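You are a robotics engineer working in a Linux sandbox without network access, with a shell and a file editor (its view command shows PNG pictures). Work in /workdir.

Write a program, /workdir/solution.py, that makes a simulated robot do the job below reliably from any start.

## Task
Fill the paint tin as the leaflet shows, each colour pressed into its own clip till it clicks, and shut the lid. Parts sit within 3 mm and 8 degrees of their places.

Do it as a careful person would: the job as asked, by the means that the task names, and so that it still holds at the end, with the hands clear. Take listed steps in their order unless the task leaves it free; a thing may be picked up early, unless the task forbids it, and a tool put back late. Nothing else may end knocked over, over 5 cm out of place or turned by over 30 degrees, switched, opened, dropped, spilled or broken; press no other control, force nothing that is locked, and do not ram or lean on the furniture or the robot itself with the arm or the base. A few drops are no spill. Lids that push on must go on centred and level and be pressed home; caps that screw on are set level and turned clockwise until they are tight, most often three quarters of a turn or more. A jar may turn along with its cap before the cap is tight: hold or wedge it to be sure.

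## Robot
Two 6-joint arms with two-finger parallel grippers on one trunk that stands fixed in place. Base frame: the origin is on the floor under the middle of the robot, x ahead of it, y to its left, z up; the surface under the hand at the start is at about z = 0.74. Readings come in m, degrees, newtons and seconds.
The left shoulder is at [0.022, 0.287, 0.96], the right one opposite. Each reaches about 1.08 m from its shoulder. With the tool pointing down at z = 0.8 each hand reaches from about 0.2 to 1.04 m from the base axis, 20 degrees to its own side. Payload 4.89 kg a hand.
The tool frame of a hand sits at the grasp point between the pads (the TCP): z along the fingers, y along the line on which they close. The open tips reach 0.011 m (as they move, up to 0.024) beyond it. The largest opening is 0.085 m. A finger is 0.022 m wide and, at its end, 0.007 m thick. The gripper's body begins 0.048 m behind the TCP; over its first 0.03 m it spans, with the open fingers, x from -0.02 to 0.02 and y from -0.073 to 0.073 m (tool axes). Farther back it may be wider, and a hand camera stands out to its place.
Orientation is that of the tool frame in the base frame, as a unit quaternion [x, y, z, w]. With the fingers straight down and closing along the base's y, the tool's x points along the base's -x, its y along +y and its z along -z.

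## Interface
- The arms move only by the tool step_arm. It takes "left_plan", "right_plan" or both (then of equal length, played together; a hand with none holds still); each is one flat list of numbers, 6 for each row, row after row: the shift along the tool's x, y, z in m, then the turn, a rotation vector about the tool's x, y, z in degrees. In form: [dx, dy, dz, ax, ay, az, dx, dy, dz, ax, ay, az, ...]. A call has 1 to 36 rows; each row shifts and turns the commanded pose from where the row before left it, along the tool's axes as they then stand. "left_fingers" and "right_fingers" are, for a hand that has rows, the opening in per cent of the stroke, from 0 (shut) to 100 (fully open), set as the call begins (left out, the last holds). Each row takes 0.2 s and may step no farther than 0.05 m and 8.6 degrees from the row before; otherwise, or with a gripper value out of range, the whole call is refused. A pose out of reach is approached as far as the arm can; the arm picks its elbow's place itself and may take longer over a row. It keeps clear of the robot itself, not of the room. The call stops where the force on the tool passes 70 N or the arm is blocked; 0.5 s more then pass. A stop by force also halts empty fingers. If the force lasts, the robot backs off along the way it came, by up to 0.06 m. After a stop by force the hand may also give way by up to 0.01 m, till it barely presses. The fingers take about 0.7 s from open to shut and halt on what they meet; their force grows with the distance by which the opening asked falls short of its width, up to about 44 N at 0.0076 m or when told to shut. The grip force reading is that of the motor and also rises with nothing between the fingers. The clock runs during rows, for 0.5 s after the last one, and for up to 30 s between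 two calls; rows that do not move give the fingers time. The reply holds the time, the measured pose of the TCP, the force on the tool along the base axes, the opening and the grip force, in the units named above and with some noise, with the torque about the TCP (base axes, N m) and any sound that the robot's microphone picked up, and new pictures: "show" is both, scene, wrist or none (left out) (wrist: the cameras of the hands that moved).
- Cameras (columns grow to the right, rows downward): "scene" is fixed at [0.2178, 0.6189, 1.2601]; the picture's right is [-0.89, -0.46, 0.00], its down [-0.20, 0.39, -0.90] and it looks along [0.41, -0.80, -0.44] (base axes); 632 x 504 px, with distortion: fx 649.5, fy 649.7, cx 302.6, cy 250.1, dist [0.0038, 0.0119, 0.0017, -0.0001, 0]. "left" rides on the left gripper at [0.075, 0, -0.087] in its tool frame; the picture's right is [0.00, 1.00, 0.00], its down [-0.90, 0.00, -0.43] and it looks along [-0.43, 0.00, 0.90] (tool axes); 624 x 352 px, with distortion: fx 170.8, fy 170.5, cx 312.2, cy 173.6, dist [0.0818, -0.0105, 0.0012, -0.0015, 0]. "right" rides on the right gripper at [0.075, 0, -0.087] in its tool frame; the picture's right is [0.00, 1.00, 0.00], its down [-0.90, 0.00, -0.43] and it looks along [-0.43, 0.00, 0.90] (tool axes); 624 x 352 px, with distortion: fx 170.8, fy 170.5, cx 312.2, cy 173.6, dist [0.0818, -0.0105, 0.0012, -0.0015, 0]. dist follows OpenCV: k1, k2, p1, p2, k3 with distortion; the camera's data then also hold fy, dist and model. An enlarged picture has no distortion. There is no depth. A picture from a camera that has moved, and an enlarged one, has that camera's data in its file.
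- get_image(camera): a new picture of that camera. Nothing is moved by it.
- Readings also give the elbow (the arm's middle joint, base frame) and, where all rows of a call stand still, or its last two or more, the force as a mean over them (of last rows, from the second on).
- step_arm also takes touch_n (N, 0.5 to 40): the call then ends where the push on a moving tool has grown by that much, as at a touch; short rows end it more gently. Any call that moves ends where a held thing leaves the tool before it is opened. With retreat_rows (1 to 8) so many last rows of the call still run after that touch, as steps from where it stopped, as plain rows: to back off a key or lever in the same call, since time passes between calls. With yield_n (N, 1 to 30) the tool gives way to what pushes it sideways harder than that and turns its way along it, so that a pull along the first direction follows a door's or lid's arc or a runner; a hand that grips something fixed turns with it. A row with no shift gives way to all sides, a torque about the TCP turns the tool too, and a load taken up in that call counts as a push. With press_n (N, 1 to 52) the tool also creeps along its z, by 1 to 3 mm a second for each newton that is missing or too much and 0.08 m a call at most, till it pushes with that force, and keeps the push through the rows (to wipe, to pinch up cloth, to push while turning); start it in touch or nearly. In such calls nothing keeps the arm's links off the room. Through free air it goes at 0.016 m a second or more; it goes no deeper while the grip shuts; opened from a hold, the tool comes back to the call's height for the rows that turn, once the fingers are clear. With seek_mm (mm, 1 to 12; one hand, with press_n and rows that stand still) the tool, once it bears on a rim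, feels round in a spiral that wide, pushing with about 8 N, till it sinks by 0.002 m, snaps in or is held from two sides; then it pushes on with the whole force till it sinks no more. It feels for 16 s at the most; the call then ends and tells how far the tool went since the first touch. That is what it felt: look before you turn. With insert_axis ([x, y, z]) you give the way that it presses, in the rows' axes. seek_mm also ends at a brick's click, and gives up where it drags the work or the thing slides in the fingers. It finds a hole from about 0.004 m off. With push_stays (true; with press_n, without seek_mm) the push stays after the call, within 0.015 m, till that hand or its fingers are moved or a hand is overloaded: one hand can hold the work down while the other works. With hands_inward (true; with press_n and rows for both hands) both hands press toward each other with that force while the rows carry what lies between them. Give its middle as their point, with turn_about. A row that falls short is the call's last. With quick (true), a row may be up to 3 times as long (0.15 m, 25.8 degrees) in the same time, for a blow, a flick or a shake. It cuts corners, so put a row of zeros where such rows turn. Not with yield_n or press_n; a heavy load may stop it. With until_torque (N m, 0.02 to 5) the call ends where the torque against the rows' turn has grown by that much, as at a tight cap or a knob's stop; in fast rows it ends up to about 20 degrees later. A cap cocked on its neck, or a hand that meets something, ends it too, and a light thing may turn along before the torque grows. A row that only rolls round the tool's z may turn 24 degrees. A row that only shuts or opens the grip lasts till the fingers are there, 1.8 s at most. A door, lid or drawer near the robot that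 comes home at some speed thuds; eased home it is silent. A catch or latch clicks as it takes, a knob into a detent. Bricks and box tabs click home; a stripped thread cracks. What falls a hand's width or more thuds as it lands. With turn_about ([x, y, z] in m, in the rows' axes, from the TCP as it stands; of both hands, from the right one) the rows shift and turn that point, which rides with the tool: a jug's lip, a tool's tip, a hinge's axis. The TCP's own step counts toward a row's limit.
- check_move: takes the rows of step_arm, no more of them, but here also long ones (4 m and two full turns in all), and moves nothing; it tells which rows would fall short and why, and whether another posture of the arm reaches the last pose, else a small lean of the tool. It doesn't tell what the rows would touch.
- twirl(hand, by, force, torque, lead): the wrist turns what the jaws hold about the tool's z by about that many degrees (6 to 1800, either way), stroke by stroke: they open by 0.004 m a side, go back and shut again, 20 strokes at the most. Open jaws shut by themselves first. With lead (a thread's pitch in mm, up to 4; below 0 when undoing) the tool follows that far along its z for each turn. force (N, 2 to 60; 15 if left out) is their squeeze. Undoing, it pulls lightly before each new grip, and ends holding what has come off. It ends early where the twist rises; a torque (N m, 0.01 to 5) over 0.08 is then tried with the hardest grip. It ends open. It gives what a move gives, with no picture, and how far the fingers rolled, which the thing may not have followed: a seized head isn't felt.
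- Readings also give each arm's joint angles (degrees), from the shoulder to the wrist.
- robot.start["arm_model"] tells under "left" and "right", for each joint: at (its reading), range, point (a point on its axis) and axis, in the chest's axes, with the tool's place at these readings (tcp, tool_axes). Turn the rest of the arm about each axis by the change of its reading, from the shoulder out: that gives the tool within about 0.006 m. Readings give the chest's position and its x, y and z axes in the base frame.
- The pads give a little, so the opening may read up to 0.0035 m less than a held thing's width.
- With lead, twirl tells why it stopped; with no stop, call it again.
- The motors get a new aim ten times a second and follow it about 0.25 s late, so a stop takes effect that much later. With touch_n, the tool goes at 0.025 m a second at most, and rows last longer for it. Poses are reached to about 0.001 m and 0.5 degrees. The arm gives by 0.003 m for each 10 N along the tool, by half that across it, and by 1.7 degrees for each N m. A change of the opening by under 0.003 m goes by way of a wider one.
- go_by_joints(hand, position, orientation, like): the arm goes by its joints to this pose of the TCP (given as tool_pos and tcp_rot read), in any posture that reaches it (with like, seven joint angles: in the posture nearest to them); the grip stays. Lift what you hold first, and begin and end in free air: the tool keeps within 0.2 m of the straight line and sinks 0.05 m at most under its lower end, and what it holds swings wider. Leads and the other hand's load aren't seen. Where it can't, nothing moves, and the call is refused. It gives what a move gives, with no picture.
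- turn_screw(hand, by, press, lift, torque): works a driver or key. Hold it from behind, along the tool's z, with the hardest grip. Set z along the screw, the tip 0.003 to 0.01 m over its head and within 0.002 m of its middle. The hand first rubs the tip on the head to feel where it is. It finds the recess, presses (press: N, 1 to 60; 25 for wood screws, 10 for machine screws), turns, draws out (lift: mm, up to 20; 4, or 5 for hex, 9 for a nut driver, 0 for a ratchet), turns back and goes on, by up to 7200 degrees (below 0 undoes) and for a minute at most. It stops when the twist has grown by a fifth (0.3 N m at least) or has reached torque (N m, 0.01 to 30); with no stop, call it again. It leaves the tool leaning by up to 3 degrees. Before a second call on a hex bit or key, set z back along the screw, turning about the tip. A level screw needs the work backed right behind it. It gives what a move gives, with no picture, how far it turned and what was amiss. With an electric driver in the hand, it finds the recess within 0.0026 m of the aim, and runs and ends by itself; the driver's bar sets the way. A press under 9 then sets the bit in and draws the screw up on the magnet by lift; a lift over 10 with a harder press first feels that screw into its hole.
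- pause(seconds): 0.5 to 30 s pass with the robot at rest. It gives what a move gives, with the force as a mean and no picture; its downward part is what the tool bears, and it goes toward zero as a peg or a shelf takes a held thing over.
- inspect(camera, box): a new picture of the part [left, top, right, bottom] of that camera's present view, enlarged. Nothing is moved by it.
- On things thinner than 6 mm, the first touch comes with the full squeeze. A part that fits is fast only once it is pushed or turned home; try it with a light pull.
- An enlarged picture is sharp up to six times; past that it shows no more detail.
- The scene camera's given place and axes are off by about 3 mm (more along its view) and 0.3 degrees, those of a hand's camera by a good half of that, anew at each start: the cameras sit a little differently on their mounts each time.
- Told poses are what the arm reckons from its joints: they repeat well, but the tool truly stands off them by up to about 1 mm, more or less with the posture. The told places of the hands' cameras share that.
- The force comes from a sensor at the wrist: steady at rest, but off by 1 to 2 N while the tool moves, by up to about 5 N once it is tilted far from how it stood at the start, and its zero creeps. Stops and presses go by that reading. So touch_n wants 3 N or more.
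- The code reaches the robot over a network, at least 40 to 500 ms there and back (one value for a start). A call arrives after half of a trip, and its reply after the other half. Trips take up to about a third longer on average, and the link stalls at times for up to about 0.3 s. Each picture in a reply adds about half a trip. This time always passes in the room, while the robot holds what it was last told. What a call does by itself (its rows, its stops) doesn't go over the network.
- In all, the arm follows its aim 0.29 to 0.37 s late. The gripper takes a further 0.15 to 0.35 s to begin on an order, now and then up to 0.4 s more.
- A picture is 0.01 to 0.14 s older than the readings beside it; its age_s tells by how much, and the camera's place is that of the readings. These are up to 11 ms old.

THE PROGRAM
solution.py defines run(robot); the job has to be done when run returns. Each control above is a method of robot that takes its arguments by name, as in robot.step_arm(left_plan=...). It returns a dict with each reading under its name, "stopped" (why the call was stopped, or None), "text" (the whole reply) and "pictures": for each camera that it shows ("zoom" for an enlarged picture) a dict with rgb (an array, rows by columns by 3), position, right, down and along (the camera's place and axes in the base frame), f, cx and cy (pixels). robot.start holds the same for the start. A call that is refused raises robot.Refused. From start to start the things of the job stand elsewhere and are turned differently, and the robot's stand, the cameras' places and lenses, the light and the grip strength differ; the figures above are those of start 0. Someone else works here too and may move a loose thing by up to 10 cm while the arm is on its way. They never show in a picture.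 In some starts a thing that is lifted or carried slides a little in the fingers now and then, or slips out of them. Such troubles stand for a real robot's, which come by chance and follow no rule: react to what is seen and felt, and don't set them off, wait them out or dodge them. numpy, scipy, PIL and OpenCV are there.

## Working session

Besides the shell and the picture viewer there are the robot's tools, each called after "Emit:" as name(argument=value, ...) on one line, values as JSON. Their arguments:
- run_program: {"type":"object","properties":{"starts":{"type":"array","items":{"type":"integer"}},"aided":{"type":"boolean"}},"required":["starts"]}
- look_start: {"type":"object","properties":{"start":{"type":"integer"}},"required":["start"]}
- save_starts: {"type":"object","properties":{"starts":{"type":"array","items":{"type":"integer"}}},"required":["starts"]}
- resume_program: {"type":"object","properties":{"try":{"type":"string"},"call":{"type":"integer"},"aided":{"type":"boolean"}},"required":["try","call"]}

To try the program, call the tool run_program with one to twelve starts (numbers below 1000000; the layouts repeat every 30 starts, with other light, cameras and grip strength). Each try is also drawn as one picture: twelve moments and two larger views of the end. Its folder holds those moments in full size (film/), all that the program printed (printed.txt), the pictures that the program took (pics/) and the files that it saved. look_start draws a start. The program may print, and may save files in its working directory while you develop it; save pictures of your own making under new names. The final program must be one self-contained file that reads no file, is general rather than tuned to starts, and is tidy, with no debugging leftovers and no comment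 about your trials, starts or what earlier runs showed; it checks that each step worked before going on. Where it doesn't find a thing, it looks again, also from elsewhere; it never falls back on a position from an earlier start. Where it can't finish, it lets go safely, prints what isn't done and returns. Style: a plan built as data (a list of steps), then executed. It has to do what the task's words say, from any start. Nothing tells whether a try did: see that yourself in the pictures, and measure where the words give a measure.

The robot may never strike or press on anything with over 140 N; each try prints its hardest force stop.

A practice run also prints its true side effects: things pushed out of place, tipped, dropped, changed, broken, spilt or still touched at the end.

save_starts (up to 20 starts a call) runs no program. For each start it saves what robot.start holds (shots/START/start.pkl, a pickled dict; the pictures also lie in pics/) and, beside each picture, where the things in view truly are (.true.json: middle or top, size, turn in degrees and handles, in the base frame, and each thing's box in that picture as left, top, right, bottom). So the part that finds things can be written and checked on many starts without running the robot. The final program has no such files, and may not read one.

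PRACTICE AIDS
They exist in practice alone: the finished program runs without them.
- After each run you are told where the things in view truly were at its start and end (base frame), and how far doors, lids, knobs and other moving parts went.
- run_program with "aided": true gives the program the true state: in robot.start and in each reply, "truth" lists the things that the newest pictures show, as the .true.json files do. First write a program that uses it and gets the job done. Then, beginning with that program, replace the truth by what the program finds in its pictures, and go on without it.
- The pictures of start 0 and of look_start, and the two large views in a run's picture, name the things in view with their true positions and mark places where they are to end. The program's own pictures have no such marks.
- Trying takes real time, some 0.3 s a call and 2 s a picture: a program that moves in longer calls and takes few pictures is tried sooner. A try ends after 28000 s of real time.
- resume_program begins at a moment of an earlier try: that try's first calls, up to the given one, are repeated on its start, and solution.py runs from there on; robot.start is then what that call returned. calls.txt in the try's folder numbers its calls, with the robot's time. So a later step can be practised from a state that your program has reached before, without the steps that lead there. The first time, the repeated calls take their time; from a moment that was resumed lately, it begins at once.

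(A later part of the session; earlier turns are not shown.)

```bash
cd /workdir && ls && wc -l src/*.py && cat src/d_hands.py
```

```text
build.sh
dev
final.py
mont.py
pics
runs
shots
show.py
solution.py
src
start0
v
  380 src/a_geometry.py
   91 src/b_fallen.py
  260 src/c_things.py
  249 src/d_hands.py
  256 src/e_bench.py
  485 src/f_job.py
 1721 total


# ---------------------------------------------------------------- hands

FLIP = tilt(about_y=180)  # fingers down, the camera looking toward +x
PLATES = np.array([[0, 0, 1, 11], [1, 0, 0, 0], [0, 1, 0, 0], [0, 0, 0, 1.0]])
STROKE = 85.0
ROLL_LIMIT = 166.0
MAX_ROWS = 36


class Trouble(Exception):
    """Something did not go as planned."""


def tip_reach(opening):
    """How far the finger tips stand beyond the TCP; they swing on links."""
    return np.sqrt(57.15 ** 2 - (opening / 2 - 4.9) ** 2) - 32.8


def tool_at(tips, opening):
    """The tool's pose from that of the middle between its tips, whose z points back along the fingers."""
    return tips @ FLIP @ pose(z=-tip_reach(opening))


def tip_height(tool, opening):
    """The height of the lowest corner of the finger tips."""
    return tool[2, 3] + tool[2, 2] * tip_reach(opening) - abs(tool[2, :2]) @ [11, opening / 2 + 7.5]


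@cache
def gripper_spheres(opening):
    """The gripper with its camera as rows of x, y, z and radius in the tool frame."""
    tip, pad = tip_reach(opening), opening / 2
    low, knuckle = np.array([pad + 27, tip - 49]), np.array([min(57.5 + 0.3 * pad, 63), -64 - 0.5 * pad])
    finger = [[x, pad + y, tip - z, 1] for x in (-10, -3.5, 3.5, 10) for y in (1, 6.5) for z in (1, 10)]
    finger += [[x, pad + 9, tip - z, 5] for x in (-4, 4) for z in (10, 20, 32)]
    finger += [[x, *(low + t * (knuckle - low)), 7] for x in (-10, 0, 10) for t in np.linspace(0, 1, 6)]
    finger += [[x, 13 + t * (pad - 5.5), -78 + t * (tip + 36), 7] for x in (-14, 14) for t in (0, 0.5, 1)]
    body = [[25 * np.cos(a), 25 * np.sin(a), -108, 14] for a in np.arange(10) * np.pi / 5]
    body += [[0, 0, -135, 40], [0, 0, -175, 44], [0, 0, -242, 60], [82, 0, -98, 21], [55, 0, -113, 9]]
    body += [[-45, y, z, 14] for y in (-9, 9) for z in (-92, -110)]
    return np.vstack([finger, np.multiply(finger, [1, -1, 1, 1]), body])


def finger_outline(opening):
    """The grey plates of the fingers, in PLATES, a frame on their side toward the camera."""
    pad, end = opening / 2, tip_reach(opening) - 3
    rows = [[side * (pad + y), end - z, depth, side, 0, ALWAYS, 0, EITHER] for side in (-1, 1)
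            for y, depth in ((0, -22), (1.47, 0), (6.51, 0)) for z in range(5, 32, 2)]
    rows += [[side * (pad + y), end - z, 0, 0, 1, ALWAYS, 0, change] for side in (-1, 1)
             for y in np.linspace(2.9, 5.1, 6) for z, change in ((0, BRIGHTER), (34.1, EITHER))]
    return np.array(rows)


class Link:
    """Calls the robot, and keeps its latest readings and what it heard."""

    def __init__(self, robot):
        self.robot = robot
        self.readings = dict(robot.start)
        self.heard = Counter()

    def call(self, control, **arguments):
        try:
            reply = getattr(self.robot, control)(**arguments)
        except self.robot.Refused as refusal:
            raise Trouble(f'{control} was refused: {refusal}') from refusal
        self.readings.update(reply)
        for line in reply['text'].splitlines():
            if line.startswith('heard'):
                self.heard.update(line.replace(',', ' ').split())
        return reply


class Hand:
    """One arm with its gripper and camera."""

    def __init__(self, link, name):
        self.link, self.name = link, name
        start = link.robot.start
        self.aim = self.tool = self.told_tool()
        self.wide = View(start['pictures'][name])
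        self.camera = inverse(self.tool) @ self.wide.told
        self.mount = np.eye(4)
        self.calibrated = False
        model = start['arm_model'][name]
        points, across = 1000 * np.array(model['point']), np.array(model['axis'][1])
        in_plane = points - np.outer(points @ across, across)
        along = np.array(model['tool_axes'][2])
        from_wrist = 1000 * np.array(model['tcp']) - points[5]
        self.shoulder = points[0] + 1000 * np.array(start['chest position'])
        self.side_offset = (points[5] - points[0]) @ across
        self.stretch = np.linalg.norm(np.diff(in_plane[[0, 3, 4]], axis=0), axis=1).sum()
        self.tool_length = from_wrist @ along
        self.wrist_link = np.linalg.norm(from_wrist - self.tool_length * along)

    def told_tool(self):
        frame = pose(*1000 * np.array(self.link.readings[self.name + '_tool_pos']))
        frame[:3, :3] = Rotation.from_quat(self.link.readings[self.name + '_tcp_rot']).as_matrix()
        return frame

    @property
    def opening(self):
        return 1000 * self.link.readings[self.name + '_opening']

    def posture(self, tools):
        """For a stack of tool poses: spare reach, pan, wrist roll and the wrist's two joints."""
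        wrist = tools[:, :3, 3] - self.tool_length * tools[:, :3, 2]
        x, y, _ = (wrist - self.shoulder).T
        radius = np.hypot(x, y)
        pan = np.arctan2(y, x) - np.arcsin(np.clip(self.side_offset / radius, -1, 1))
        across = np.c_[-np.sin(pan), np.cos(pan), np.zeros(len(pan))]
        ahead = np.cross(tools[:, :3, 2], across)
        ahead /= np.linalg.norm(ahead, axis=1)[:, None]
        second = wrist - self.wrist_link * ahead
        first = second - self.side_offset * across
        roll = np.arctan2(-(ahead * tools[:, :3, 1]).sum(1), -(ahead * tools[:, :3, 0]).sum(1))
        spare = np.minimum(self.stretch - np.linalg.norm(first - self.shoulder, axis=1), radius - 290)
        return spare, np.degrees(pan), np.degrees(roll), np.stack([first, second], 1)

    def spare_reach(self, tools):
        """The least reach left over at these poses; below zero where one can't be taken."""
        spare, _, roll, _ = self.posture(np.array(tools))
        return min(spare.min() - 3, 10 * (ROLL_LIMIT - abs(roll).max()))

    def clearances(self, tools, spheres, boxes):
        tools = np.array(tools)
        centres = np.einsum('nij,kj->nki', tools[:, :3, :3], spheres[:, :3]) + tools[:, None, :3, 3]
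        centres = np.concatenate([centres, self.posture(tools)[3]], axis=1)
        return (box_distances(boxes, centres) - np.r_[spheres[:, 3], 68, 68]).min(1)

    def coordinates(self, tool):
        """Position, yaw and leans of a pose, the yaw unwound as the wrist has to turn."""
        yaw, pitch, bank = Rotation.from_matrix((tool @ FLIP)[:3, :3]).as_euler('ZYX', degrees=True)
        _, pan, roll, _ = self.posture(tool[None])
        return np.r_[tool[:3, 3], pan + roll + wrap(yaw - pan - roll), pitch, bank]

    def between(self, first, second, step, turn, eased=False):
        """The poses on the straight way from one pose to another, without the first."""
        start = self.coordinates(first)
        change = self.coordinates(second) - start
        count = max(np.linalg.norm(change[:3]) / step, abs(change[3:]).sum() / turn)
        shares = np.linspace(0, 1, int(count * (np.pi / 2 if eased else 1)) + 2)[1:]
        values = start + ((1 - np.cos(np.pi * shares)) / 2 if eased else shares)[:, None] * change
        tools = np.tile(np.eye(4), (len(values), 1, 1))
        tools[:, :3, :3] = Rotation.from_euler('ZYX', values[:, 3:], degrees=True).as_matrix()
        tools[:, :3, 3] = values[:, :3]
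        return tools @ FLIP

    def move(self, *targets, step=45.0, opening=None, still=0, touch=None, bearing=False):
        """Go through the targets, and return why the arm stopped short, if it did."""
        path = [self.aim]
        for target in targets:
            path.extend(self.between(path[-1], target, step, 8.4, eased=touch is None))
        path.extend([path[-1]] * max(still, 0 if targets else 1))
        for begin in range(0, len(path) - 1, MAX_ROWS):
            piece = path[begin:begin + MAX_ROWS + 1]
            rows = np.array([untwist(inverse(a) @ b) for a, b in zip(piece, piece[1:])])
            rows[:, :3] /= 1000
            arguments = {self.name + '_plan': rows.round(7).ravel().tolist()}
            if opening is not None and begin == 0:
                arguments[self.name + '_fingers'] = float(np.clip(100 * opening / STROKE, 0, 100))
            if touch is not None:
                arguments['touch_n'] = touch
            stopped = self.link.call('step_arm', **arguments)['stopped']
            self.track(piece, stopped, bearing)
            if stopped:
                return stopped
        return None

    def track(self, piece, stopped, bearing):
        """Rows build on the commanded pose, which no reading tells; keep an estimate of it."""
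        self.aim, self.tool = piece[-1], self.told_tool()
        error = untwist(inverse(self.aim) @ self.tool)
        if stopped or not bearing:
            far_off = stopped or abs(error).max() > 2.5
            self.aim = self.aim @ twist(error * (1.0 if far_off else 0.4))

    def look(self, points):
        """An enlarged picture that holds these points of the room."""
        pixels = self.wide.project(np.asarray(points), self.tool @ self.camera)
        size = self.wide.size
        span = np.clip(pixels.max(0) - pixels.min(0), size / 6, size)
        corner = np.clip((pixels.max(0) + pixels.min(0) - span) / 2, 0, size - span)
        return self.enlarge([*corner, *(corner + span)])

    def overview(self):
        """An enlarged picture of all that lies before the finger tips."""
        (x, y), f = self.wide.middle, self.wide.focal[0]
        return self.enlarge([x - f, max(y - f, 0), x + f, y + 0.12 * f])

    def enlarge(self, box):
        reply = self.link.call('inspect', camera=self.name, box=[int(value) for value in box])
        view = View(reply['pictures']['zoom'], self.mount)
        self.tool = view.told @ inverse(self.camera)
        return view

    def calibrate(self):
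        """Learn how the camera sits on its mount from where it sees the open fingers."""
        view = self.look(apply(self.tool, list(product((-16, 16), (-55, 55), (-32, 18)))))
        outline, plates = finger_outline(self.opening), self.tool @ PLATES
        fits = [fit_outline(view, search_outline(view, plates @ pose(z=depth), outline, 7, 0), outline,
                            (0, 1, 2), reaches=(0.9, 0.6, 0.4)) for depth in (-3, -1.5, 0, 1.5, 3)]
        match = max(fits, key=Match.share)
        tips = match_outline(view, match.frame, outline[outline[:, 7] == BRIGHTER], 0.8, ())
        if match.share() > 0.65 and tips.share(0.5) > 0.7:
            self.mount = inverse(view.told) @ plates @ inverse(match.frame) @ view.frame
            self.calibrated = True

    def finger_boxes(self):
        """What the gripper hides from its own camera."""
        pad, tip = self.opening / 2, tip_reach(self.opening)
        pieces = [(pad + 4.2, tip - 19, (11.5, 4, 20)), (pad + 10, tip - 22, (9, 6, 18)),
                  (pad + 18, tip - 65, (18, 22, 26)), (20, -110, (30, 20, 40))]
        return [(self.tool @ pose(0, side * y, z), np.array(half)) for y, z, half in pieces for side in (-1, 1)]

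    def route(self, goal, spheres, boxes, detours, climb_cost):
        """The cheapest free way to a pose, as a list of poses, by way of any of the detours."""
        nodes = [self.aim, goal] + [node for node in detours if self.spare_reach([node]) > 0]
        room = self.clearances(nodes, spheres, boxes)
        places = np.array([self.coordinates(node) for node in nodes])
        lengths = np.linalg.norm((places[:, None] - places) * [1, 1, 1, 0.7, 2, 2], axis=2)
        heights = places[:, 2] - places[:, 2].min()
        costs = 40 + lengths * (1 + climb_cost * (heights[:, None] + heights) / 200)

        @cache
        def gap(first, second):
            tools = self.between(nodes[first], nodes[second], 9.0, 5.0)
            spare, _, roll, _ = self.posture(tools)
            if spare.min() < 0 or abs(roll).max() > ROLL_LIMIT + 5:
                return -np.inf
            least = self.clearances(tools, spheres, boxes).min()
            at_ends = min(room[0] if first == 0 else np.inf, room[1] if second == 1 else np.inf)
            return np.inf if least > at_ends - 1 else least

        for margin in (8, 4, 1):
            queue, reached = [(0.0, 0.0, [0])], set(np.flatnonzero(room[2:] < margin) + 2)
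            while queue:
                _, cost, path = heapq.heappop(queue)
                if path[-1] in reached or (len(path) > 1 and gap(*path[-2:]) < margin):
                    continue
                if path[-1] == 1:
                    return [nodes[index] for index in path[1:]]
                reached.add(path[-1])
                for index in set(range(len(nodes))) - reached:
                    further = cost + costs[path[-1], index]
                    heapq.heappush(queue, (further + lengths[index, 1], further, path + [index]))
        raise Trouble(f'the {self.name} hand finds no free way')
```

```bash
cd /workdir && cat src/e_bench.py
```

```text
# ---------------------------------------------------------------- what is known, and what follows from it

HOVER = pose(z=-45)  # from a grasp back to where the hand looks at the part
CARRY_HEIGHT = 32.0
GRIP_MARGINS = (10.0, 6.0)
LID_HOLDS = [(44, 30), (36, 40), (60, 20)]  # openings with which the fingers straddle the lid, and their leans
SQUEEZE = 12.0
TIGHT = 200.0  # what it adds to a grasp's cost that the fingers may brush against something
TABLE_BOX = pose(z=TABLE - 100), np.array([2000, 2000, 100])


@dataclass
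class Grasp:
    part: Part
    hold: np.ndarray  # the tool in the part's frame
    width: float
    cost: float
    central: bool = False  # whether the fingers are where the seat leaves room for them
    rest: np.ndarray = None  # for a tumbled part: its pose when it is set down on the table's origin
    hand: Hand = None
    margin: float = 0.0
    seat: np.ndarray = None  # where this hold can put the part, in the tin's frame

    @property
    def open(self):
        return self.width + self.margin

    @property
    def shut(self):
        return max(self.width - SQUEEZE, 0) if self.rest is None else 0

    def holds(self):
        return self.shut + 5 < self.hand.opening < self.width + 2.5


def upright_grasps(part, leans=(0,)):
    """The ways to hold a part from above."""
    kind = part.kind
    for lean, (x, z), yaw in product(leans, kind.grips, kind.grip_yaws):
        width, central = 2 * kind.half[0 if yaw % 180 else 1], (x, z) == kind.grips[0]
        tips = pose(x, 0, max(z, 1.5 + 11 * abs(np.sin(np.radians(lean)))), yaw) @ tilt(about_y=lean)
        yield Grasp(part, tool_at(tips, width), width, 3 * abs(lean) + (0 if central else 40 + z), central)


@cache
def turning_grasps(part, face):
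    """The ways to hold a part with that face up; taken aslant and set down aslant the other way, it turns over."""
    kind, middle, grasps = part.kind, pose(z=part.kind.half[2]), []
    body = np.array(list(product(np.linspace(-0.9, 0.9, 9), repeat=3))) * kind.half
    for yaw, lean, roll in product(range(0, 360, 15), range(-75, 76, 15), (0, 90, -90)):
        turn = FACES[face] @ pose(yaw=yaw) @ tilt(about_y=lean)
        radial = kind is DIPPER and abs(turn[2, 1]) < 0.1
        askew = 0 if radial else abs(wrap(yaw, 90))
        if abs(lean + roll) > 45 or (askew and abs(lean) > 15):
            continue
        width = 2 * (kind.half[0] if radial else abs(turn[:3, 1]) @ kind.half)
        rest = tilt(about_y=lean + roll) @ turn.T
        rest = raised(rest, kind.half[abs(rest[2, :3]).argmax()])
        turns_left = 1 - (abs(rest[2, 2]) if kind is PAD else rest[2, 2])
        for back, aside in product((-1, 1, 3, 5, 8), (0, -3, 3, -6, 6)):
            tips = turn @ pose(aside, 0, back)
            x, _, z = apply(inverse(tips), body * UP if radial else body).T
            covered = np.mean((abs(x) < 11) & (z > 0))
            cost = 150 * turns_left + rest[2, 3] + 2 * askew + 100 * max(0.5 - covered, 0) + abs(aside) / 3
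            if covered > 0.2 and tip_height(tool_at(rest @ tips, width), width) > 1.2:
                grasps.append(Grasp(part, tool_at(middle @ tips, width), width, cost, rest=rest @ inverse(middle)))
    return grasps


def righting_grasps(part, frame):
    """The ways to hold a part that lies tumbled at a frame, the best first."""
    grasps = []
    for grasp in turning_grasps(part, upper_face(frame)):
        tool = frame @ grasp.hold
        if tool[2, 2] < -0.61 and tip_height(tool, grasp.width) > TABLE + 1:
            grasps.append(replace(grasp, cost=grasp.cost + 0.4 * lean_of(tool)))
    return sorted(grasps, key=lambda grasp: grasp.cost)


def staging(seat):
    """Where a part waits over the tray, far enough forward for the hand to clear the lid."""
    return pose(0, min(10 - seat[1, 3], 0), CARRY_HEIGHT - seat[2, 3]) @ seat


def entry(seat):
    """Where a part passes between its staging and its seat."""
    return pose(0, -4 if seat[1, 3] > 10 else 0, 16) @ seat


def lid_steps(start, end):
    """Along a swing of the lid: its angle, the point (from the hinge) that a finger bears on,
    whether that is the rear finger (1) or the front one (-1), and how far it reaches past the point."""
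    rim, back, lip = (0, -117.5, 0), (0, -117.5, 13), np.array([0, -122.5, 2.8])
    if end > start:
        return [(angle, rim, -1, 11) for angle in (*np.linspace(start - 5, end - 0.5, 20), end - 5)]
    steps = [(angle, back, 1, 12) for angle in np.linspace(start + 5, LID_AJAR, 20)]
    if end > 0:
        return steps + [(LID_AJAR + 5, back, 1, 12)]
    steps += [(angle, lip, -1, 6.3 + angle / 3) for angle in np.linspace(7, 0, 40) ** 2]
    return steps + [(0, lip - [0, out, 0], -1, 6.3) for out in np.linspace(0.4, 5, 12)]


class Bench:
    """Where everything on the table is, as far as it has been seen."""

    def __init__(self, hands):
        self.hands = hands
        self.parts = list_parts()
        self.tin = None
        self.lid_angle = LID_OPEN
        self.room = []
        self.brush_rest = []
        self.known_table = []

    def lid_boxes(self):
        lid = lid_frame(self.tin, self.lid_angle)
        return [(lid @ pose(z=6.5), np.array([94, 58, 6.5])), (lid @ pose(0, -60, 4), np.array([18, 3, 2]))]

    def tray_boxes(self):
        return [TIN.box(self.tin)] + [(self.tin @ pose(x, 0, 10), np.array([3, 8, 3.5])) for x in BRUSH_HOLDERS]

    def fixed_boxes(self):
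        return self.room + ([] if self.tin is None else self.lid_boxes() + self.tray_boxes())

    def tray(self):
        """The tin as it looks now: the rims of the seated blocks add to its outline."""
        rims = [BLOCK.outline[::3] + np.pad(part.seat[:3, 3], (0, 5))
                for part in self.parts.values() if part.seated and part.kind is BLOCK]
        return replace(TIN, outline=np.vstack([TIN.outline, *rims]), rough=np.vstack([TIN.rough, *rims]))

    def place_of(self, part):
        return self.tin @ part.seat if part.seated and self.tin is not None else part.frame

    def part_boxes(self, without=None):
        places = [(part, self.place_of(part)) for part in self.parts.values() if part is not without]
        return [part.kind.box(frame) for part, frame in places if frame is not None]

    def boxes(self, without=None):
        rest = [] if without is self.parts['brush'] else self.brush_rest
        return self.fixed_boxes() + rest + self.part_boxes(without)

    def is_in_seat(self, part, frame, within):
        """Whether a pose puts the part's middle and ends where its seat wants them."""
        seat, ends = self.tin @ part.seat, part.kind.corners(pose(), 0).reshape(2, 4, 3).mean(1)
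        if part.kind is DIPPER:
            ends = np.outer([0, 2 * part.kind.half[2]], UP)
        return any(np.linalg.norm(apply(seat @ pose(yaw=turn), ends) - apply(frame, ends), axis=1).max() < within
                   for turn in part.kind.turns)

    def seat_for(self, grasp):
        """The better way round to seat a part so held, fingers fore and aft of it, and what that costs."""
        options = [(None, 60.0)]
        for turn in grasp.part.kind.turns if grasp.central else ():
            seat = grasp.part.seat @ pose(yaw=turn)
            tool = seat @ grasp.hold
            tools = [self.tin @ tool, self.tin @ staging(seat) @ grasp.hold]
            if (abs(tool[1, 1]) > 0.95 and lean_of(tool) < grasp.part.kind.seat_lean + 1 and grasp.hand.spare_reach(tools) > 0
                    and grasp.hand.clearances(tools, gripper_spheres(grasp.width), self.room).min() > 8):
                camera_outside = abs(tool[0, 3] + 75 * tool[0, 0]) > 100
                options.append((seat, 20.0 * camera_outside + abs(grasp.hand.posture(np.array(tools))[2][0]) / 30))
        return min(options, key=lambda option: option[1])

    def workable(self, part, frame, grasps):
        """Of the grasps of a part lying at that frame, those that a hand can reach, in the clear and in sight."""
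        boxes = [box for box in self.boxes(without=part)
                 if box_distances([box], frame[:3, 3]) < (500 if max(box[1]) > 90 else 180)]
        for grasp in (replace(grasp, hand=hand, margin=margin, cost=grasp.cost + 8 * (GRIP_MARGINS[0] - margin))
                      for grasp in grasps for hand in self.hands for margin in GRIP_MARGINS):
            tools = [frame @ grasp.hold @ pose(z=back) for back in np.linspace(0, 2 * HOVER[2, 3], 11)]
            if grasp.hand.spare_reach(tools) < 2:
                continue
            room = grasp.hand.clearances(tools, gripper_spheres(grasp.open), boxes).min()
            grasp.cost += 4 * max(10 - room, 0) + 30 * max(3 - room, 0) + TIGHT * (room < 0.8)
            if grasp.rest is None:
                eye = (tools[0] @ HOVER @ grasp.hand.camera)[:3, 3]
                hidden = hidden_from(eye, boxes, apply(frame, part.kind.outline[:, :3])).mean()
                grasp.seat, seat_cost = self.seat_for(grasp)
                grasp.cost += seat_cost + 100 * hidden
                if hidden > 0.3:
                    continue
            if room > -1:
                yield grasp

    def resting_place(self, grasp, near):
        """A free place on the table for a held part, from which it can be taken on."""
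        part, hand, boxes = grasp.part, grasp.hand, self.boxes()
        hull = cv2.convexHull(np.float32(self.known_table))
        spots = grid(np.arange(300, 950, 25), np.arange(-550, 300, 25), TABLE).reshape(-1, 3)
        spots = [spot for spot in spots if cv2.pointPolygonTest(hull, tuple(spot[:2]), True) > 10]
        spots.sort(key=lambda spot: np.linalg.norm(spot - near[:3, 3]) + 0.7 * np.linalg.norm(spot - self.tin[:3, 3]))
        spheres = gripper_spheres(grasp.open)
        spine = [[part.kind.middle_x + share * part.kind.half[0], 0, 5] for share in np.linspace(-1, 1, 5)]
        rest = pose() if grasp.rest is None else grasp.rest

        def handy(frame):
            grasps = righting_grasps(part, frame)[:24] if tumbled(part.kind, frame) else list(upright_grasps(part))
            return any(onward.cost < grasps[0].cost + 45 and onward.hand.spare_reach([frame @ onward.hold]) > 25
                       for onward in self.workable(part, frame, grasps))

        for space, spot, turn in product((42, 27), spots, (0, 45, -45, 90, -90, 180)):
            frame = pose(*spot, yaw_of(near @ inverse(rest)) + turn) @ rest
            tools = [frame @ grasp.hold, frame @ grasp.hold @ HOVER, raised(frame, CARRY_HEIGHT) @ grasp.hold]
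            if (box_distances(boxes, apply(frame, spine)).min() > space and hand.spare_reach(tools) > 30
                    and hand.clearances(tools, spheres, self.fixed_boxes()).min() > 25
                    and hand.clearances(tools, spheres, boxes).min() > 8 and handy(frame)):
                return frame
        raise Trouble('there is no free place to set it down')

    def viewpoints(self, cells):
        """Free poses for an overview: the hand, its pose, and which of the cells it sees from there."""
        boxes, found = self.fixed_boxes(), []
        tools = [pose(x, y, TABLE + z, yaw) @ FLIP for x, y, z, yaw in product(
            range(400, 950, 75), range(-450, 301, 75), (260, 335), (0, 90, 180, 270))]
        for hand in self.hands:
            for tool, room in zip(tools, hand.clearances(tools, gripper_spheres(STROKE), boxes)):
                if room > 25 and hand.spare_reach([tool]) > 5:
                    camera = tool @ hand.camera
                    x, y, depth = apply(inverse(camera), cells).T
                    seen = (abs(x) < 0.75 * depth) & (y > -0.85 * depth) & (y < 0.04 * depth)
                    seen[seen] = ~hidden_from(camera[:3, 3], [(box, half + 5) for box, half in boxes], cells[seen])
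                    found.append((hand, tool, seen))
        return found

    def close_viewpoints(self, hand, centre):
        """Four free poses, turned alike and wide apart, from which a hand's camera sees a place."""
        boxes, options = self.fixed_boxes(), [(0, [])]
        around = centre + grid((-30, 0, 30), (-30, 0, 30), 0).reshape(-1, 3)
        for yaw in (0, 90, 270, 180):
            tools = [pose(*centre[:2], TABLE + z, yaw) @ pose(x, y) @ FLIP
                     for z, x, y in product((150, 220), (5, 50, 95), range(-140, 141, 70))]
            tools = [tool for tool, room in zip(tools, hand.clearances(tools, gripper_spheres(STROKE), boxes))
                     if room > 12 and hand.spare_reach([tool]) > 5]
            if len(tools) < 4:
                continue
            eyes = np.array([(tool @ hand.camera)[:3, 3] for tool in tools])
            hidden = np.array([hidden_from(eye, boxes, around).mean() for eye in eyes])
            slopes = (eyes - centre)[:, :2] / (eyes - centre)[:, 2:]
            fours = np.array(list(combinations(range(len(tools)), 4)))
            spread = np.linalg.norm(slopes[fours][:, None] - slopes[fours][:, :, None], axis=3) ** 0.5
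            merits = spread.mean((1, 2)) - hidden[fours].mean(1)
            options.append((merits.max(), [tools[index] for index in fours[merits.argmax()]]))
        return max(options, key=lambda option: round(option[0], 3))[1]

    def lid_way(self, end, hands):
        """A hand, its opening, and the poses by which it leads the lid between its fingers to that angle."""
        for least, (gap, steepest), hand, yaw in product((0, 15, 30), LID_HOLDS, hands, (0, 180)):
            tools = []
            for angle, point, finger, depth in lid_steps(self.lid_angle, end):
                bearing = pose(*apply(HINGE @ tilt(-angle), point)) @ tilt(np.clip(90 - angle, least, steepest))
                tools.append(self.tin @ tool_at(bearing @ pose(0, -finger * gap / 2, -depth, yaw), gap))
            tools = [tools[0] @ HOVER, *tools, tools[-1] @ HOVER]
            if hand.spare_reach(tools) > 10 and hand.clearances(tools, gripper_spheres(gap), self.room).min() > 6:
                return hand, gap, tools
        raise Trouble('no hand can lead the lid')
```

```bash
cd /workdir && cat src/f_job.py
```

```text
# ---------------------------------------------------------------- the job

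ATTEMPTS = 14
SURVEY = [(700, -180, 0), (700, -390, -15), (700, 30, -15), (820, -180, 0), (560, -180, 0), (760, -390, 0), (760, 30, 0)]
NUDGES = [(0, 0), (0, 0), (1.1, 0), (-1.1, 0), (0, 1), (0, -1), (2, 0), (-2, 0), (1, 1), (-1, -1), (1, -1), (-1, 1)]


class Job:
    def __init__(self, robot):
        self.link = Link(robot)
        self.hands = [Hand(self.link, name) for name in ('right', 'left')]
        self.hand = self.hands[1]
        self.bench = Bench(self.hands)
        self.held = None

    # ------------------------------------------------------------ getting about

    def travel(self, goal, opening=None):
        """Take the working hand to a pose; with a part in it, keep low where there is a way."""
        hand, tin = self.hand, self.bench.tin
        spheres = gripper_spheres(hand.opening)
        if self.held:
            corners = self.held.part.kind.corners(inverse(self.held.hold), 0)
            spheres = np.vstack([spheres, np.c_[corners, np.zeros(8)]])
        detours = [end @ pose(z=-back) for end in (hand.aim, goal) for back in (50, 110)]
        detours += [raised(end, TABLE + z - end[2, 3]) for end in (hand.aim, goal) for z in (190, 335)]
        if tin is not None and self.held:
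            ring = apply(tin, [[x, y, 0] for x in (-180, 0, 180) for y in (-10, 200)])
            detours += [pose(x - end[0, 3], y - end[1, 3]) @ end for x, y, _ in ring for end in (hand.aim, goal)]
        way = hand.route(goal, spheres, self.bench.boxes(), detours, climb_cost=4 if self.held else 0)
        self.go(*way, step=36 if self.held else 45, still=1)
        if opening is not None and not self.held and abs(opening - hand.opening) > 3.2:
            self.go(opening=opening)

    def go(self, *targets, **manner):
        stopped = self.hand.move(*targets, **manner)
        if stopped:
            raise Trouble(stopped.split(';')[0])
        if targets and abs(untwist(inverse(targets[-1]) @ self.hand.tool)).max() > 4:
            raise Trouble(f'the {self.hand.name} hand fell short of its pose')

    def park(self):
        self.travel(pose(380, self.hand.shoulder[1], TABLE + 440) @ FLIP)

    def use(self, hand):
        if hand is not self.hand:
            self.park()
            self.hand = hand
        for x, y in ((430, 330), (430, 200), (520, 260)):
            if not hand.calibrated:
                self.travel(pose(x, np.copysign(y, hand.shoulder[1]), TABLE + 230) @ FLIP, STROKE)
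                hand.calibrate()
        if not hand.calibrated:
            raise Trouble(f'the {hand.name} camera does not show its fingers')

    # ------------------------------------------------------------ looking

    def blinds(self, without=None):
        """What may stand between the working hand's camera and a part or the tray."""
        boxes = self.bench.room + self.bench.lid_boxes() + self.bench.part_boxes(without) + self.hand.finger_boxes()
        if self.held and self.held.part is not without:
            boxes.append(self.held.part.kind.box(self.hand.tool @ inverse(self.held.hold)))
        return boxes

    def find_tin(self):
        """Find the tin and, the first time, the leaflet that stands behind it and the wall beside the table."""
        self.use(self.held.hand if self.held else self.hands[0])
        views, found = [], False
        for x, y, lean in SURVEY:
            self.travel(pose(x, y, TABLE + 350) @ tilt(about_y=lean) @ FLIP, STROKE)
            views.append(self.hand.overview())
            found = found or self.spot_tin(views[-1])
            if found and (self.bench.room or len(views) > 2 and self.map_room(views)):
                return
        raise Trouble('the tin or the leaflet was not found')

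    def spot_tin(self, view):
        for guess in spot(view, TIN.pattern, TABLE, [])[:3]:
            sighting = measure_either_way(self.hand.look(TIN.corners(guess, 15)), self.bench.tray(), guess, [], 12)
            if sighting.good:
                self.bench.tin = sighting.frame
                return True
        return False

    def map_room(self, views):
        x, y, _ = self.bench.tin[:3, 3]
        blinds = [(frame, half + 8) for frame, half in self.bench.fixed_boxes()]
        foot = straight_border(views, pose(x + 60, y, TABLE), blinds)
        if foot is None:
            return False
        distance, ys, votes = foot
        fits = np.convolve(votes, np.ones(LEAFLET_WIDTH // 4), 'same')
        middles = ys[fits >= fits.max() - 1]
        board = pose(x + 60 + distance, y + middles.mean(), TABLE) @ tilt(about_y=30) @ pose(20, 0, 153)
        self.bench.room = [(board, np.array([20, (LEAFLET_WIDTH + np.ptp(middles)) / 2, 153]))]
        outward = pose(x, y - 200, TABLE, -90)
        wall = straight_border(views, outward, blinds + self.bench.room)
        if wall is not None:
            self.bench.room.append((outward @ pose(wall[0] + 100), np.array([100, 1000, 1000])))
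        return True

    def missing(self):
        held = self.held and self.held.part
        return [part for part in self.bench.parts.values() if self.bench.place_of(part) is None and part is not held]

    def find_parts(self):
        self.use(self.hands[0])
        self.search(self.missing(), self.bench.tin[:3, 3] - [70, 0, 0], 400, looks=16)
        if self.missing():
            raise Trouble('not found: ' + ', '.join(part.name for part in self.missing()))
        self.bench.known_table = [frame[:2, 3] for frame, _ in self.bench.part_boxes()]

    def find_again(self, part):
        """Look for a part that was moved or has fallen: closely where it was last seen, then farther around."""
        ring = [part.last_seen + 115 * pose(yaw=angle)[:3, 0] for angle in range(0, 360, 60)]
        efforts = [(self.look_closely, part, part.last_seen), (self.search, [part], part.last_seen, 130, 3),
                   *((self.look_closely, part, centre) for centre in ring),
                   (self.search, [part], part.last_seen, 400, 12)]
        for effort, *arguments in efforts:
            effort(*arguments)
            if part not in self.missing():
                return
        raise Trouble(f'the {part.name} was not found again')

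    def look_closely(self, part, centre):
        """Look at a place from four sides for a part that may lie there any way up."""
        bench, views, centre = self.bench, [], np.r_[centre[:2], TABLE + 15]
        for hand in sorted(self.hands, key=lambda hand: hand is not self.hand):
            for tool in [] if views else bench.close_viewpoints(hand, centre):
                self.use(hand)
                with suppress(Trouble):
                    self.travel(tool, STROKE)
                    views.append(hand.look(centre + grid((-85, 85), (-85, 85), 0).reshape(-1, 3)))
        if len(views) < 3:
            return
        frame, score = locate_fallen(views, part.kind, centre, 72, bench.fixed_boxes() + bench.brush_rest,
                                     bench.part_boxes())
        if score > part.kind.solid.least:
            part.frame = settled(part.kind, frame)
            part.seated = part.kind is not BLOCK and bench.is_in_seat(part, frame, 2.6)

    def search(self, wanted, centre, radius, looks):
        """Look over the table about a centre, each time from where most is left to see."""
        cells = grid(np.arange(310, 960, 16), np.arange(-600, 330, 16), TABLE + 12).reshape(-1, 3)
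        cells = cells[(box_distances(self.bench.fixed_boxes(), cells) > 14)
                      & ~hidden_from(np.array([0, centre[1], TABLE + 50]), self.bench.room, cells)]
        weights = np.exp(-(np.linalg.norm((cells - centre)[:, :2], axis=1) / radius) ** 4) + 0.002
        options = self.bench.viewpoints(cells)
        for _ in range(looks):
            if not set(wanted) & set(self.missing()):
                return
            gains = [weights[seen].sum() * (1 if hand is self.hand else 0.3) * (1.7 if tool[2, 3] < TABLE + 300 else 1)
                     for hand, tool, seen in options]
            hand, tool, seen = options.pop(int(np.argmax(gains)))
            with suppress(Trouble):
                self.use(hand)
                self.travel(tool, STROKE)
                self.take_in(hand.overview())
                weights[seen] *= 0.02

    def take_in(self, view):
        """Look closer at whatever in an overview may be a missing part."""
        bench = self.bench
        for kind in (BLOCK, BRUSH, PAD, DIPPER):
            if not any(part.kind is kind for part in self.missing()):
                continue
            tray = (bench.tin, np.array([96, 60, 16]))
            for guess in spot(view, kind.pattern, TABLE + kind.levels[0], bench.fixed_boxes() + [tray])[:16]:
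                known = bench.part_boxes() + ([] if kind is BRUSH else bench.brush_rest)
                if box_distances(known, guess[:3, 3]) > 8 and any(part.kind is kind for part in self.missing()):
                    self.identify(kind, guess)

    def identify(self, kind, guess):
        view, blinds = self.hand.look(kind.corners(guess, 35 if kind is BRUSH else 10)), self.bench.fixed_boxes()
        sighting = measure_either_way(view, kind, guess, blinds)
        if not sighting.good:
            return
        if kind is BLOCK:
            part = self.bench.parts[colour_name(face_colour(view, sighting.frame, blinds))]
        else:
            part = next(part for part in self.bench.parts.values() if part.kind is kind)
        if not part.seated:
            part.frame = sighting.frame
        if kind is BRUSH and not self.bench.brush_rest:
            self.bench.brush_rest = [(sighting.frame @ pose(kind.middle_x, 0, -2.4), np.array([50, 15, 7.5]))]

    def confirm(self, part, frame):
        """The exact pose of a part that the hand hovers over, if it still lies there."""
        view = self.hand.look(part.kind.corners(frame, 12))
        sighting = measure(view, part.kind, frame, self.blinds(), 7)
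        if not sighting.fair:
            raise Trouble('it is not where it was')
        if part.kind is BLOCK:
            seen = self.bench.parts[colour_name(face_colour(view, sighting.frame, self.blinds()))]
            if seen is not part and not seen.seated:
                seen.frame = sighting.frame
                raise Trouble(f'the {seen.name} block lies there')
        return sighting.frame

    def check_tin(self, seat):
        """Measure the tray anew about a seat; false if it is not there."""
        bench = self.bench
        ends = np.clip([seat[0, 3] - 125, seat[0, 3] + 125], -98, 98)
        view = self.hand.look(apply(bench.tin, [[x, y, 10] for x in ends for y in (-62, 62)]))
        sighting = measure(view, bench.tray(), bench.tin, self.blinds(), 6, 1.5)
        if sighting.good:
            bench.tin = sighting.frame
        return sighting.good

    def check_hold(self):
        """Measure how the held part sits between the fingers, in which it may have slid or tipped."""
        grasp, hand = self.held, self.hand
        kind, guess = grasp.part.kind, hand.tool @ inverse(grasp.hold)
        view = hand.look(kind.corners(guess, 8))
        fingers = hand.finger_boxes()
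        sighting = measure(view, kind, guess, fingers, 5, 4)
        if kind is BLOCK or not sighting.good:
            slid = max((measure(view, kind, guess @ pose(z=z), fingers, 5, 4, LEVEL) for z in (0, -2, -4, 2)),
                       key=lambda other: sum(other.shares))
            if not sighting.good or abs(slid.frame[2, 3] - guess[2, 3]) > 1.3:
                sighting = slid
        if sighting.good:
            grasp.hold = inverse(sighting.frame) @ hand.tool
        return grasp.holds() and (sighting.good or kind is not BLOCK)

    def shows_in_seat(self, part):
        seat = self.bench.tin @ part.seat
        sighting = measure(self.hand.look(part.kind.corners(seat, 10)), part.kind, seat, self.blinds(without=part), 4)
        return sighting.fair and self.bench.is_in_seat(part, sighting.frame, 2.6)

    # ------------------------------------------------------------ handling parts

    def choose_grasp(self, part, bench):
        def doubt(grasp):
            tool = part.frame @ grasp.hold
            return grasp.cost + 40 * sum(abs(untwist(inverse(miss) @ tool)).max() < 12 for miss in part.misses)

        if tumbled(part.kind, part.frame):
            grasps = righting_grasps(part, part.frame)
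        else:
            grasps = upright_grasps(part, range(-40, 41, 10))
        best, least = None, np.inf
        hopeful = (grasp for grasp in sorted(grasps, key=doubt) if doubt(grasp) < least)
        for grasp in bench.workable(part, part.frame, hopeful):
            hand = grasp.hand
            roll = hand.posture((part.frame @ grasp.hold)[None])[2][0]
            effort = doubt(grasp) + abs(roll) / 30 + 12 * (hand is not self.hand) + 14 * (hand.name == 'left')
            if effort < least:
                best, least = grasp, effort
        return best

    def pick(self, grasp):
        part, hand, frame = grasp.part, grasp.hand, grasp.part.frame
        part.misses += (frame @ grasp.hold,)
        self.use(hand)
        self.travel(frame @ grasp.hold @ HOVER, grasp.open)
        part.lose(near=frame)
        if grasp.rest is None:
            frame = self.confirm(part, frame)
        tool = frame @ grasp.hold
        self.go(tool @ pose(z=-24), step=12)
        hand.move(tool, step=4, touch=6, still=1)
        if np.linalg.norm((hand.tool - tool)[:3, 3]) < 2.5:
            hand.move(opening=grasp.shut, bearing=True)
        if not grasp.holds():
            self.let_go(grasp.open)
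            raise Trouble('the fingers did not close on it')
        grasp.hold = grasp.hold @ twist(untwist(inverse(tool) @ hand.tool) * [1, 0, 1, 0, 1, 0])
        self.held = grasp
        if grasp.rest is None:
            self.check_hold()
        lifts = [raised(hand.aim, height) for height in np.linspace(8, CARRY_HEIGHT, 4)]
        free = hand.clearances(lifts, gripper_spheres(hand.opening), self.bench.boxes()).min() > 5
        self.go(lifts[-1] if free else hand.aim @ pose(z=-CARRY_HEIGHT), step=12)
        part.misses = part.misses[:-1]

    def let_go(self, opening, back=45):
        self.held = None
        self.hand.move(opening=opening, bearing=True)
        self.go(self.hand.aim @ pose(z=-back), step=12)

    def set_down(self):
        """Put the held part on a free place of the table, to take it anew from there."""
        grasp, hand = self.held, self.hand
        frame = self.bench.resting_place(grasp, hand.tool @ inverse(grasp.hold))
        self.travel(raised(frame, CARRY_HEIGHT) @ grasp.hold)
        self.go(raised(frame, 12) @ grasp.hold, step=10)
        hand.move(raised(frame, -6) @ grasp.hold, step=1.2, touch=4)
        grasp.part.lose(near=frame)
        self.let_go(grasp.open)
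        if grasp.rest is None:
            grasp.part.frame = frame

    def stage(self, grasp, opening=None):
        """Bring the hand to wait over a seat, and measure the tray from there."""
        for _ in range(3):
            self.travel(self.bench.tin @ staging(grasp.seat) @ grasp.hold, opening)
            if self.check_tin(grasp.seat):
                return
            self.find_tin()
        raise Trouble('the tray cannot be made out')

    def insert(self):
        grasp, bench = self.held, self.bench
        part, seat = grasp.part, grasp.seat
        for x, y in NUDGES:
            self.stage(grasp)
            if not self.check_hold():
                raise Trouble('it does not sit in the fingers as it was taken')
            self.go(bench.tin @ entry(seat) @ grasp.hold, step=12)
            if self.press_home(bench.tin @ pose(x, y) @ seat):
                part.seated, part.grasp = True, grasp
                if part.kind is BLOCK:
                    self.hand.move(raised(self.hand.aim, -1.0), bearing=True)
                self.let_go(grasp.width + 3.5, back=10)
            self.go(bench.tin @ entry(seat) @ grasp.hold, bench.tin @ staging(seat) @ grasp.hold, step=12, still=1)
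            if part.seated:
                if part.kind is not BLOCK and not self.shows_in_seat(part):
                    part.lose(near=bench.place_of(part))
                return
        raise Trouble('it does not go in')

    def press_home(self, frame):
        """Lower the held part into a seat; true once it is down, and for a block, has clicked."""
        grasp, hand, kind = self.held, self.hand, self.held.part.kind
        clicks = self.link.heard['snap']
        self.go(raised(frame, 13) @ grasp.hold, step=4)
        hand.move(raised(frame, POCKET_DEPTH + 2) @ grasp.hold, step=2, touch=4, still=1)
        hand.move(raised(frame, kind.lowest) @ grasp.hold, step=0.7, touch=4, bearing=True)
        height = (inverse(frame) @ hand.tool @ inverse(grasp.hold))[2, 3]
        if kind is not BLOCK:
            return height < POCKET_DEPTH / 2 + max(kind.lowest, 0)
        if height < POCKET_DEPTH - 1 and self.link.heard['snap'] == clicks:
            hand.move(raised(frame, -8) @ grasp.hold, step=0.7, touch=12, bearing=True)
        return self.link.heard['snap'] > clicks

    def secure_clips(self):
        """If a clip was heard to let go, press the seated blocks with the finger tips till all have clicked."""
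        heard, bench = self.link.heard, self.bench
        blocks = [part for part in bench.parts.values() if part.seated and part.kind is BLOCK]
        for part in sorted(blocks, key=lambda part: apart(bench.place_of(part), self.hand.tool)):
            if heard['snap'] - heard['pop'] >= len(blocks):
                return
            grasp = replace(part.grasp, hold=raised(part.grasp.hold, 6))
            self.use(grasp.hand)
            self.stage(grasp, opening=8)
            self.go(bench.tin @ raised(grasp.seat, 8) @ grasp.hold, step=8)
            self.hand.move(bench.tin @ raised(grasp.seat, -5) @ grasp.hold, step=0.7, touch=9, bearing=True)
            self.go(bench.tin @ entry(grasp.seat) @ grasp.hold, bench.tin @ staging(grasp.seat) @ grasp.hold, step=8)

    def fit(self, name):
        """Bring one part into its seat; after a mishap, find it anew and try again."""
        part = self.bench.parts[name]
        for _ in range(ATTEMPTS):
            if part in self.missing():
                self.find_again(part)
            try:
                if not part.seated:
                    self.advance(part)
                self.secure_clips()
                if part.seated:
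                    return
            except Trouble as trouble:
                print(f'{name}: {trouble}; trying again')
                self.recover()
        raise Trouble(f'the {name} could not be seated')

    def advance(self, part):
        """Take a loose part to its seat, or to where a hand can take it as the seat requires."""
        bench = self.bench
        grasp = self.choose_grasp(part, bench)
        if grasp is None or grasp.cost > TIGHT:
            ajar = copy(bench)
            ajar.lid_angle = LID_AJAR
            freed = self.choose_grasp(part, ajar)
            if freed and (grasp is None or freed.cost < grasp.cost - TIGHT):
                self.swing_lid(LID_AJAR)
                grasp = freed
        if grasp is None:
            part.lose(near=part.frame)
        else:
            self.pick(grasp)
            if grasp.seat is None or bench.lid_angle < LID_OPEN:
                self.set_down()
            else:
                self.insert()
        if bench.lid_angle < LID_OPEN:
            self.swing_lid(LID_OPEN)

    def recover(self):
        """Get the hand empty and into free air."""
        for _ in range(3):
            if self.held and self.held.holds():
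                with suppress(Trouble):
                    self.set_down()
        if self.held and self.held.holds():
            self.hand.move(raised(self.hand.aim, TABLE - self.hand.aim[2, 3]), step=3, touch=4)
        if self.held:
            self.held.part.lose(near=self.hand.tool)
            self.held = None
            self.hand.move(opening=self.hand.opening + 4)
        if self.hand.aim[2, 3] < TABLE + 60:
            self.hand.move(self.hand.aim @ HOVER, step=12)

    def review(self):
        """Look the filled tray over, and seat anew whatever does not show in its place."""
        bench = self.bench
        for _ in range(3):
            tools = bench.close_viewpoints(self.hand, apply(bench.tin, [0, -10, 15]))
            doubtful = list(bench.parts.values())
            for tool in sorted(tools, key=lambda tool: apart(tool @ self.hand.camera, bench.tin)):
                self.travel(tool, STROKE)
                if self.check_tin(pose()):
                    doubtful = [part for part in doubtful if not self.shows_in_seat(part)]
                if not doubtful:
                    return
            self.find_tin()
            for part in doubtful if len(doubtful) < len(bench.parts) else []:
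                part.lose(near=bench.place_of(part))
                self.fit(part.name)
        raise Trouble('the tray does not look as the leaflet shows')

    # ------------------------------------------------------------ the lid

    def swing_lid(self, angle):
        hand, gap, tools = self.bench.lid_way(angle, sorted(self.hands, key=lambda hand: hand is not self.hand))
        self.use(hand)
        self.travel(tools[0], gap)
        self.go(tools[1], step=5, touch=6)
        hand.move(*tools[2:-1], touch=8)
        self.go(hand.aim @ HOVER, step=6)
        self.bench.lid_angle = angle

    def lid_height(self):
        """Feel, with a light press near its front, how high the lid's top is."""
        hand, tin = self.hand, self.bench.tin
        tools = [tool_at(tin @ pose(0, -40, SHUT_HEIGHT, yaw), 8) for yaw in (0, 90, 180, 270)]
        room = hand.clearances(tools, gripper_spheres(STROKE), self.bench.room)
        tool = tools[np.argmax([min(free, hand.spare_reach([tool]), 40) for tool, free in zip(tools, room)])]
        self.travel(tool @ HOVER, 8)
        hand.move(raised(tool, 6), step=4, touch=5)
        hand.move(raised(tool, -4), step=0.8, touch=5)
        height = SHUT_HEIGHT + hand.tool[2, 3] - tool[2, 3]
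        self.go(tool @ HOVER, step=12)
        return height

    def shut_lid(self):
        for _ in range(3):
            with suppress(Trouble):
                self.swing_lid(0)
                if abs(self.lid_height() - SHUT_HEIGHT) < 2.2:
                    return
            self.recover()
            self.bench.lid_angle = LID_OPEN
            with suppress(Trouble):
                self.find_tin()
        raise Trouble('the lid does not shut')

    def withdraw(self):
        with suppress(Trouble):
            self.recover()
            self.park()


PLAN = [
    ('find the tin', Job.find_tin, ()),
    ('find the parts', Job.find_parts, ()),
    *((f'press the {colour} block into its clip', Job.fit, (colour,)) for colour in COLOURS),
    *((f'put the {name} in its place', Job.fit, (name,)) for name in ('dipper', 'pad', 'brush')),
    ('look the tray over', Job.review, ()),
    ('shut the lid', Job.shut_lid, ()),
]


def run(robot):
    job = Job(robot)
    for index, (_, action, arguments) in enumerate(PLAN):
        try:
            action(job, *arguments)
        except Trouble as trouble:
            print(f'Stopped: {trouble}. Not done: ' + '; '.join(step[0] for step in PLAN[index:]) + '.')
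            break
    job.withdraw()
```

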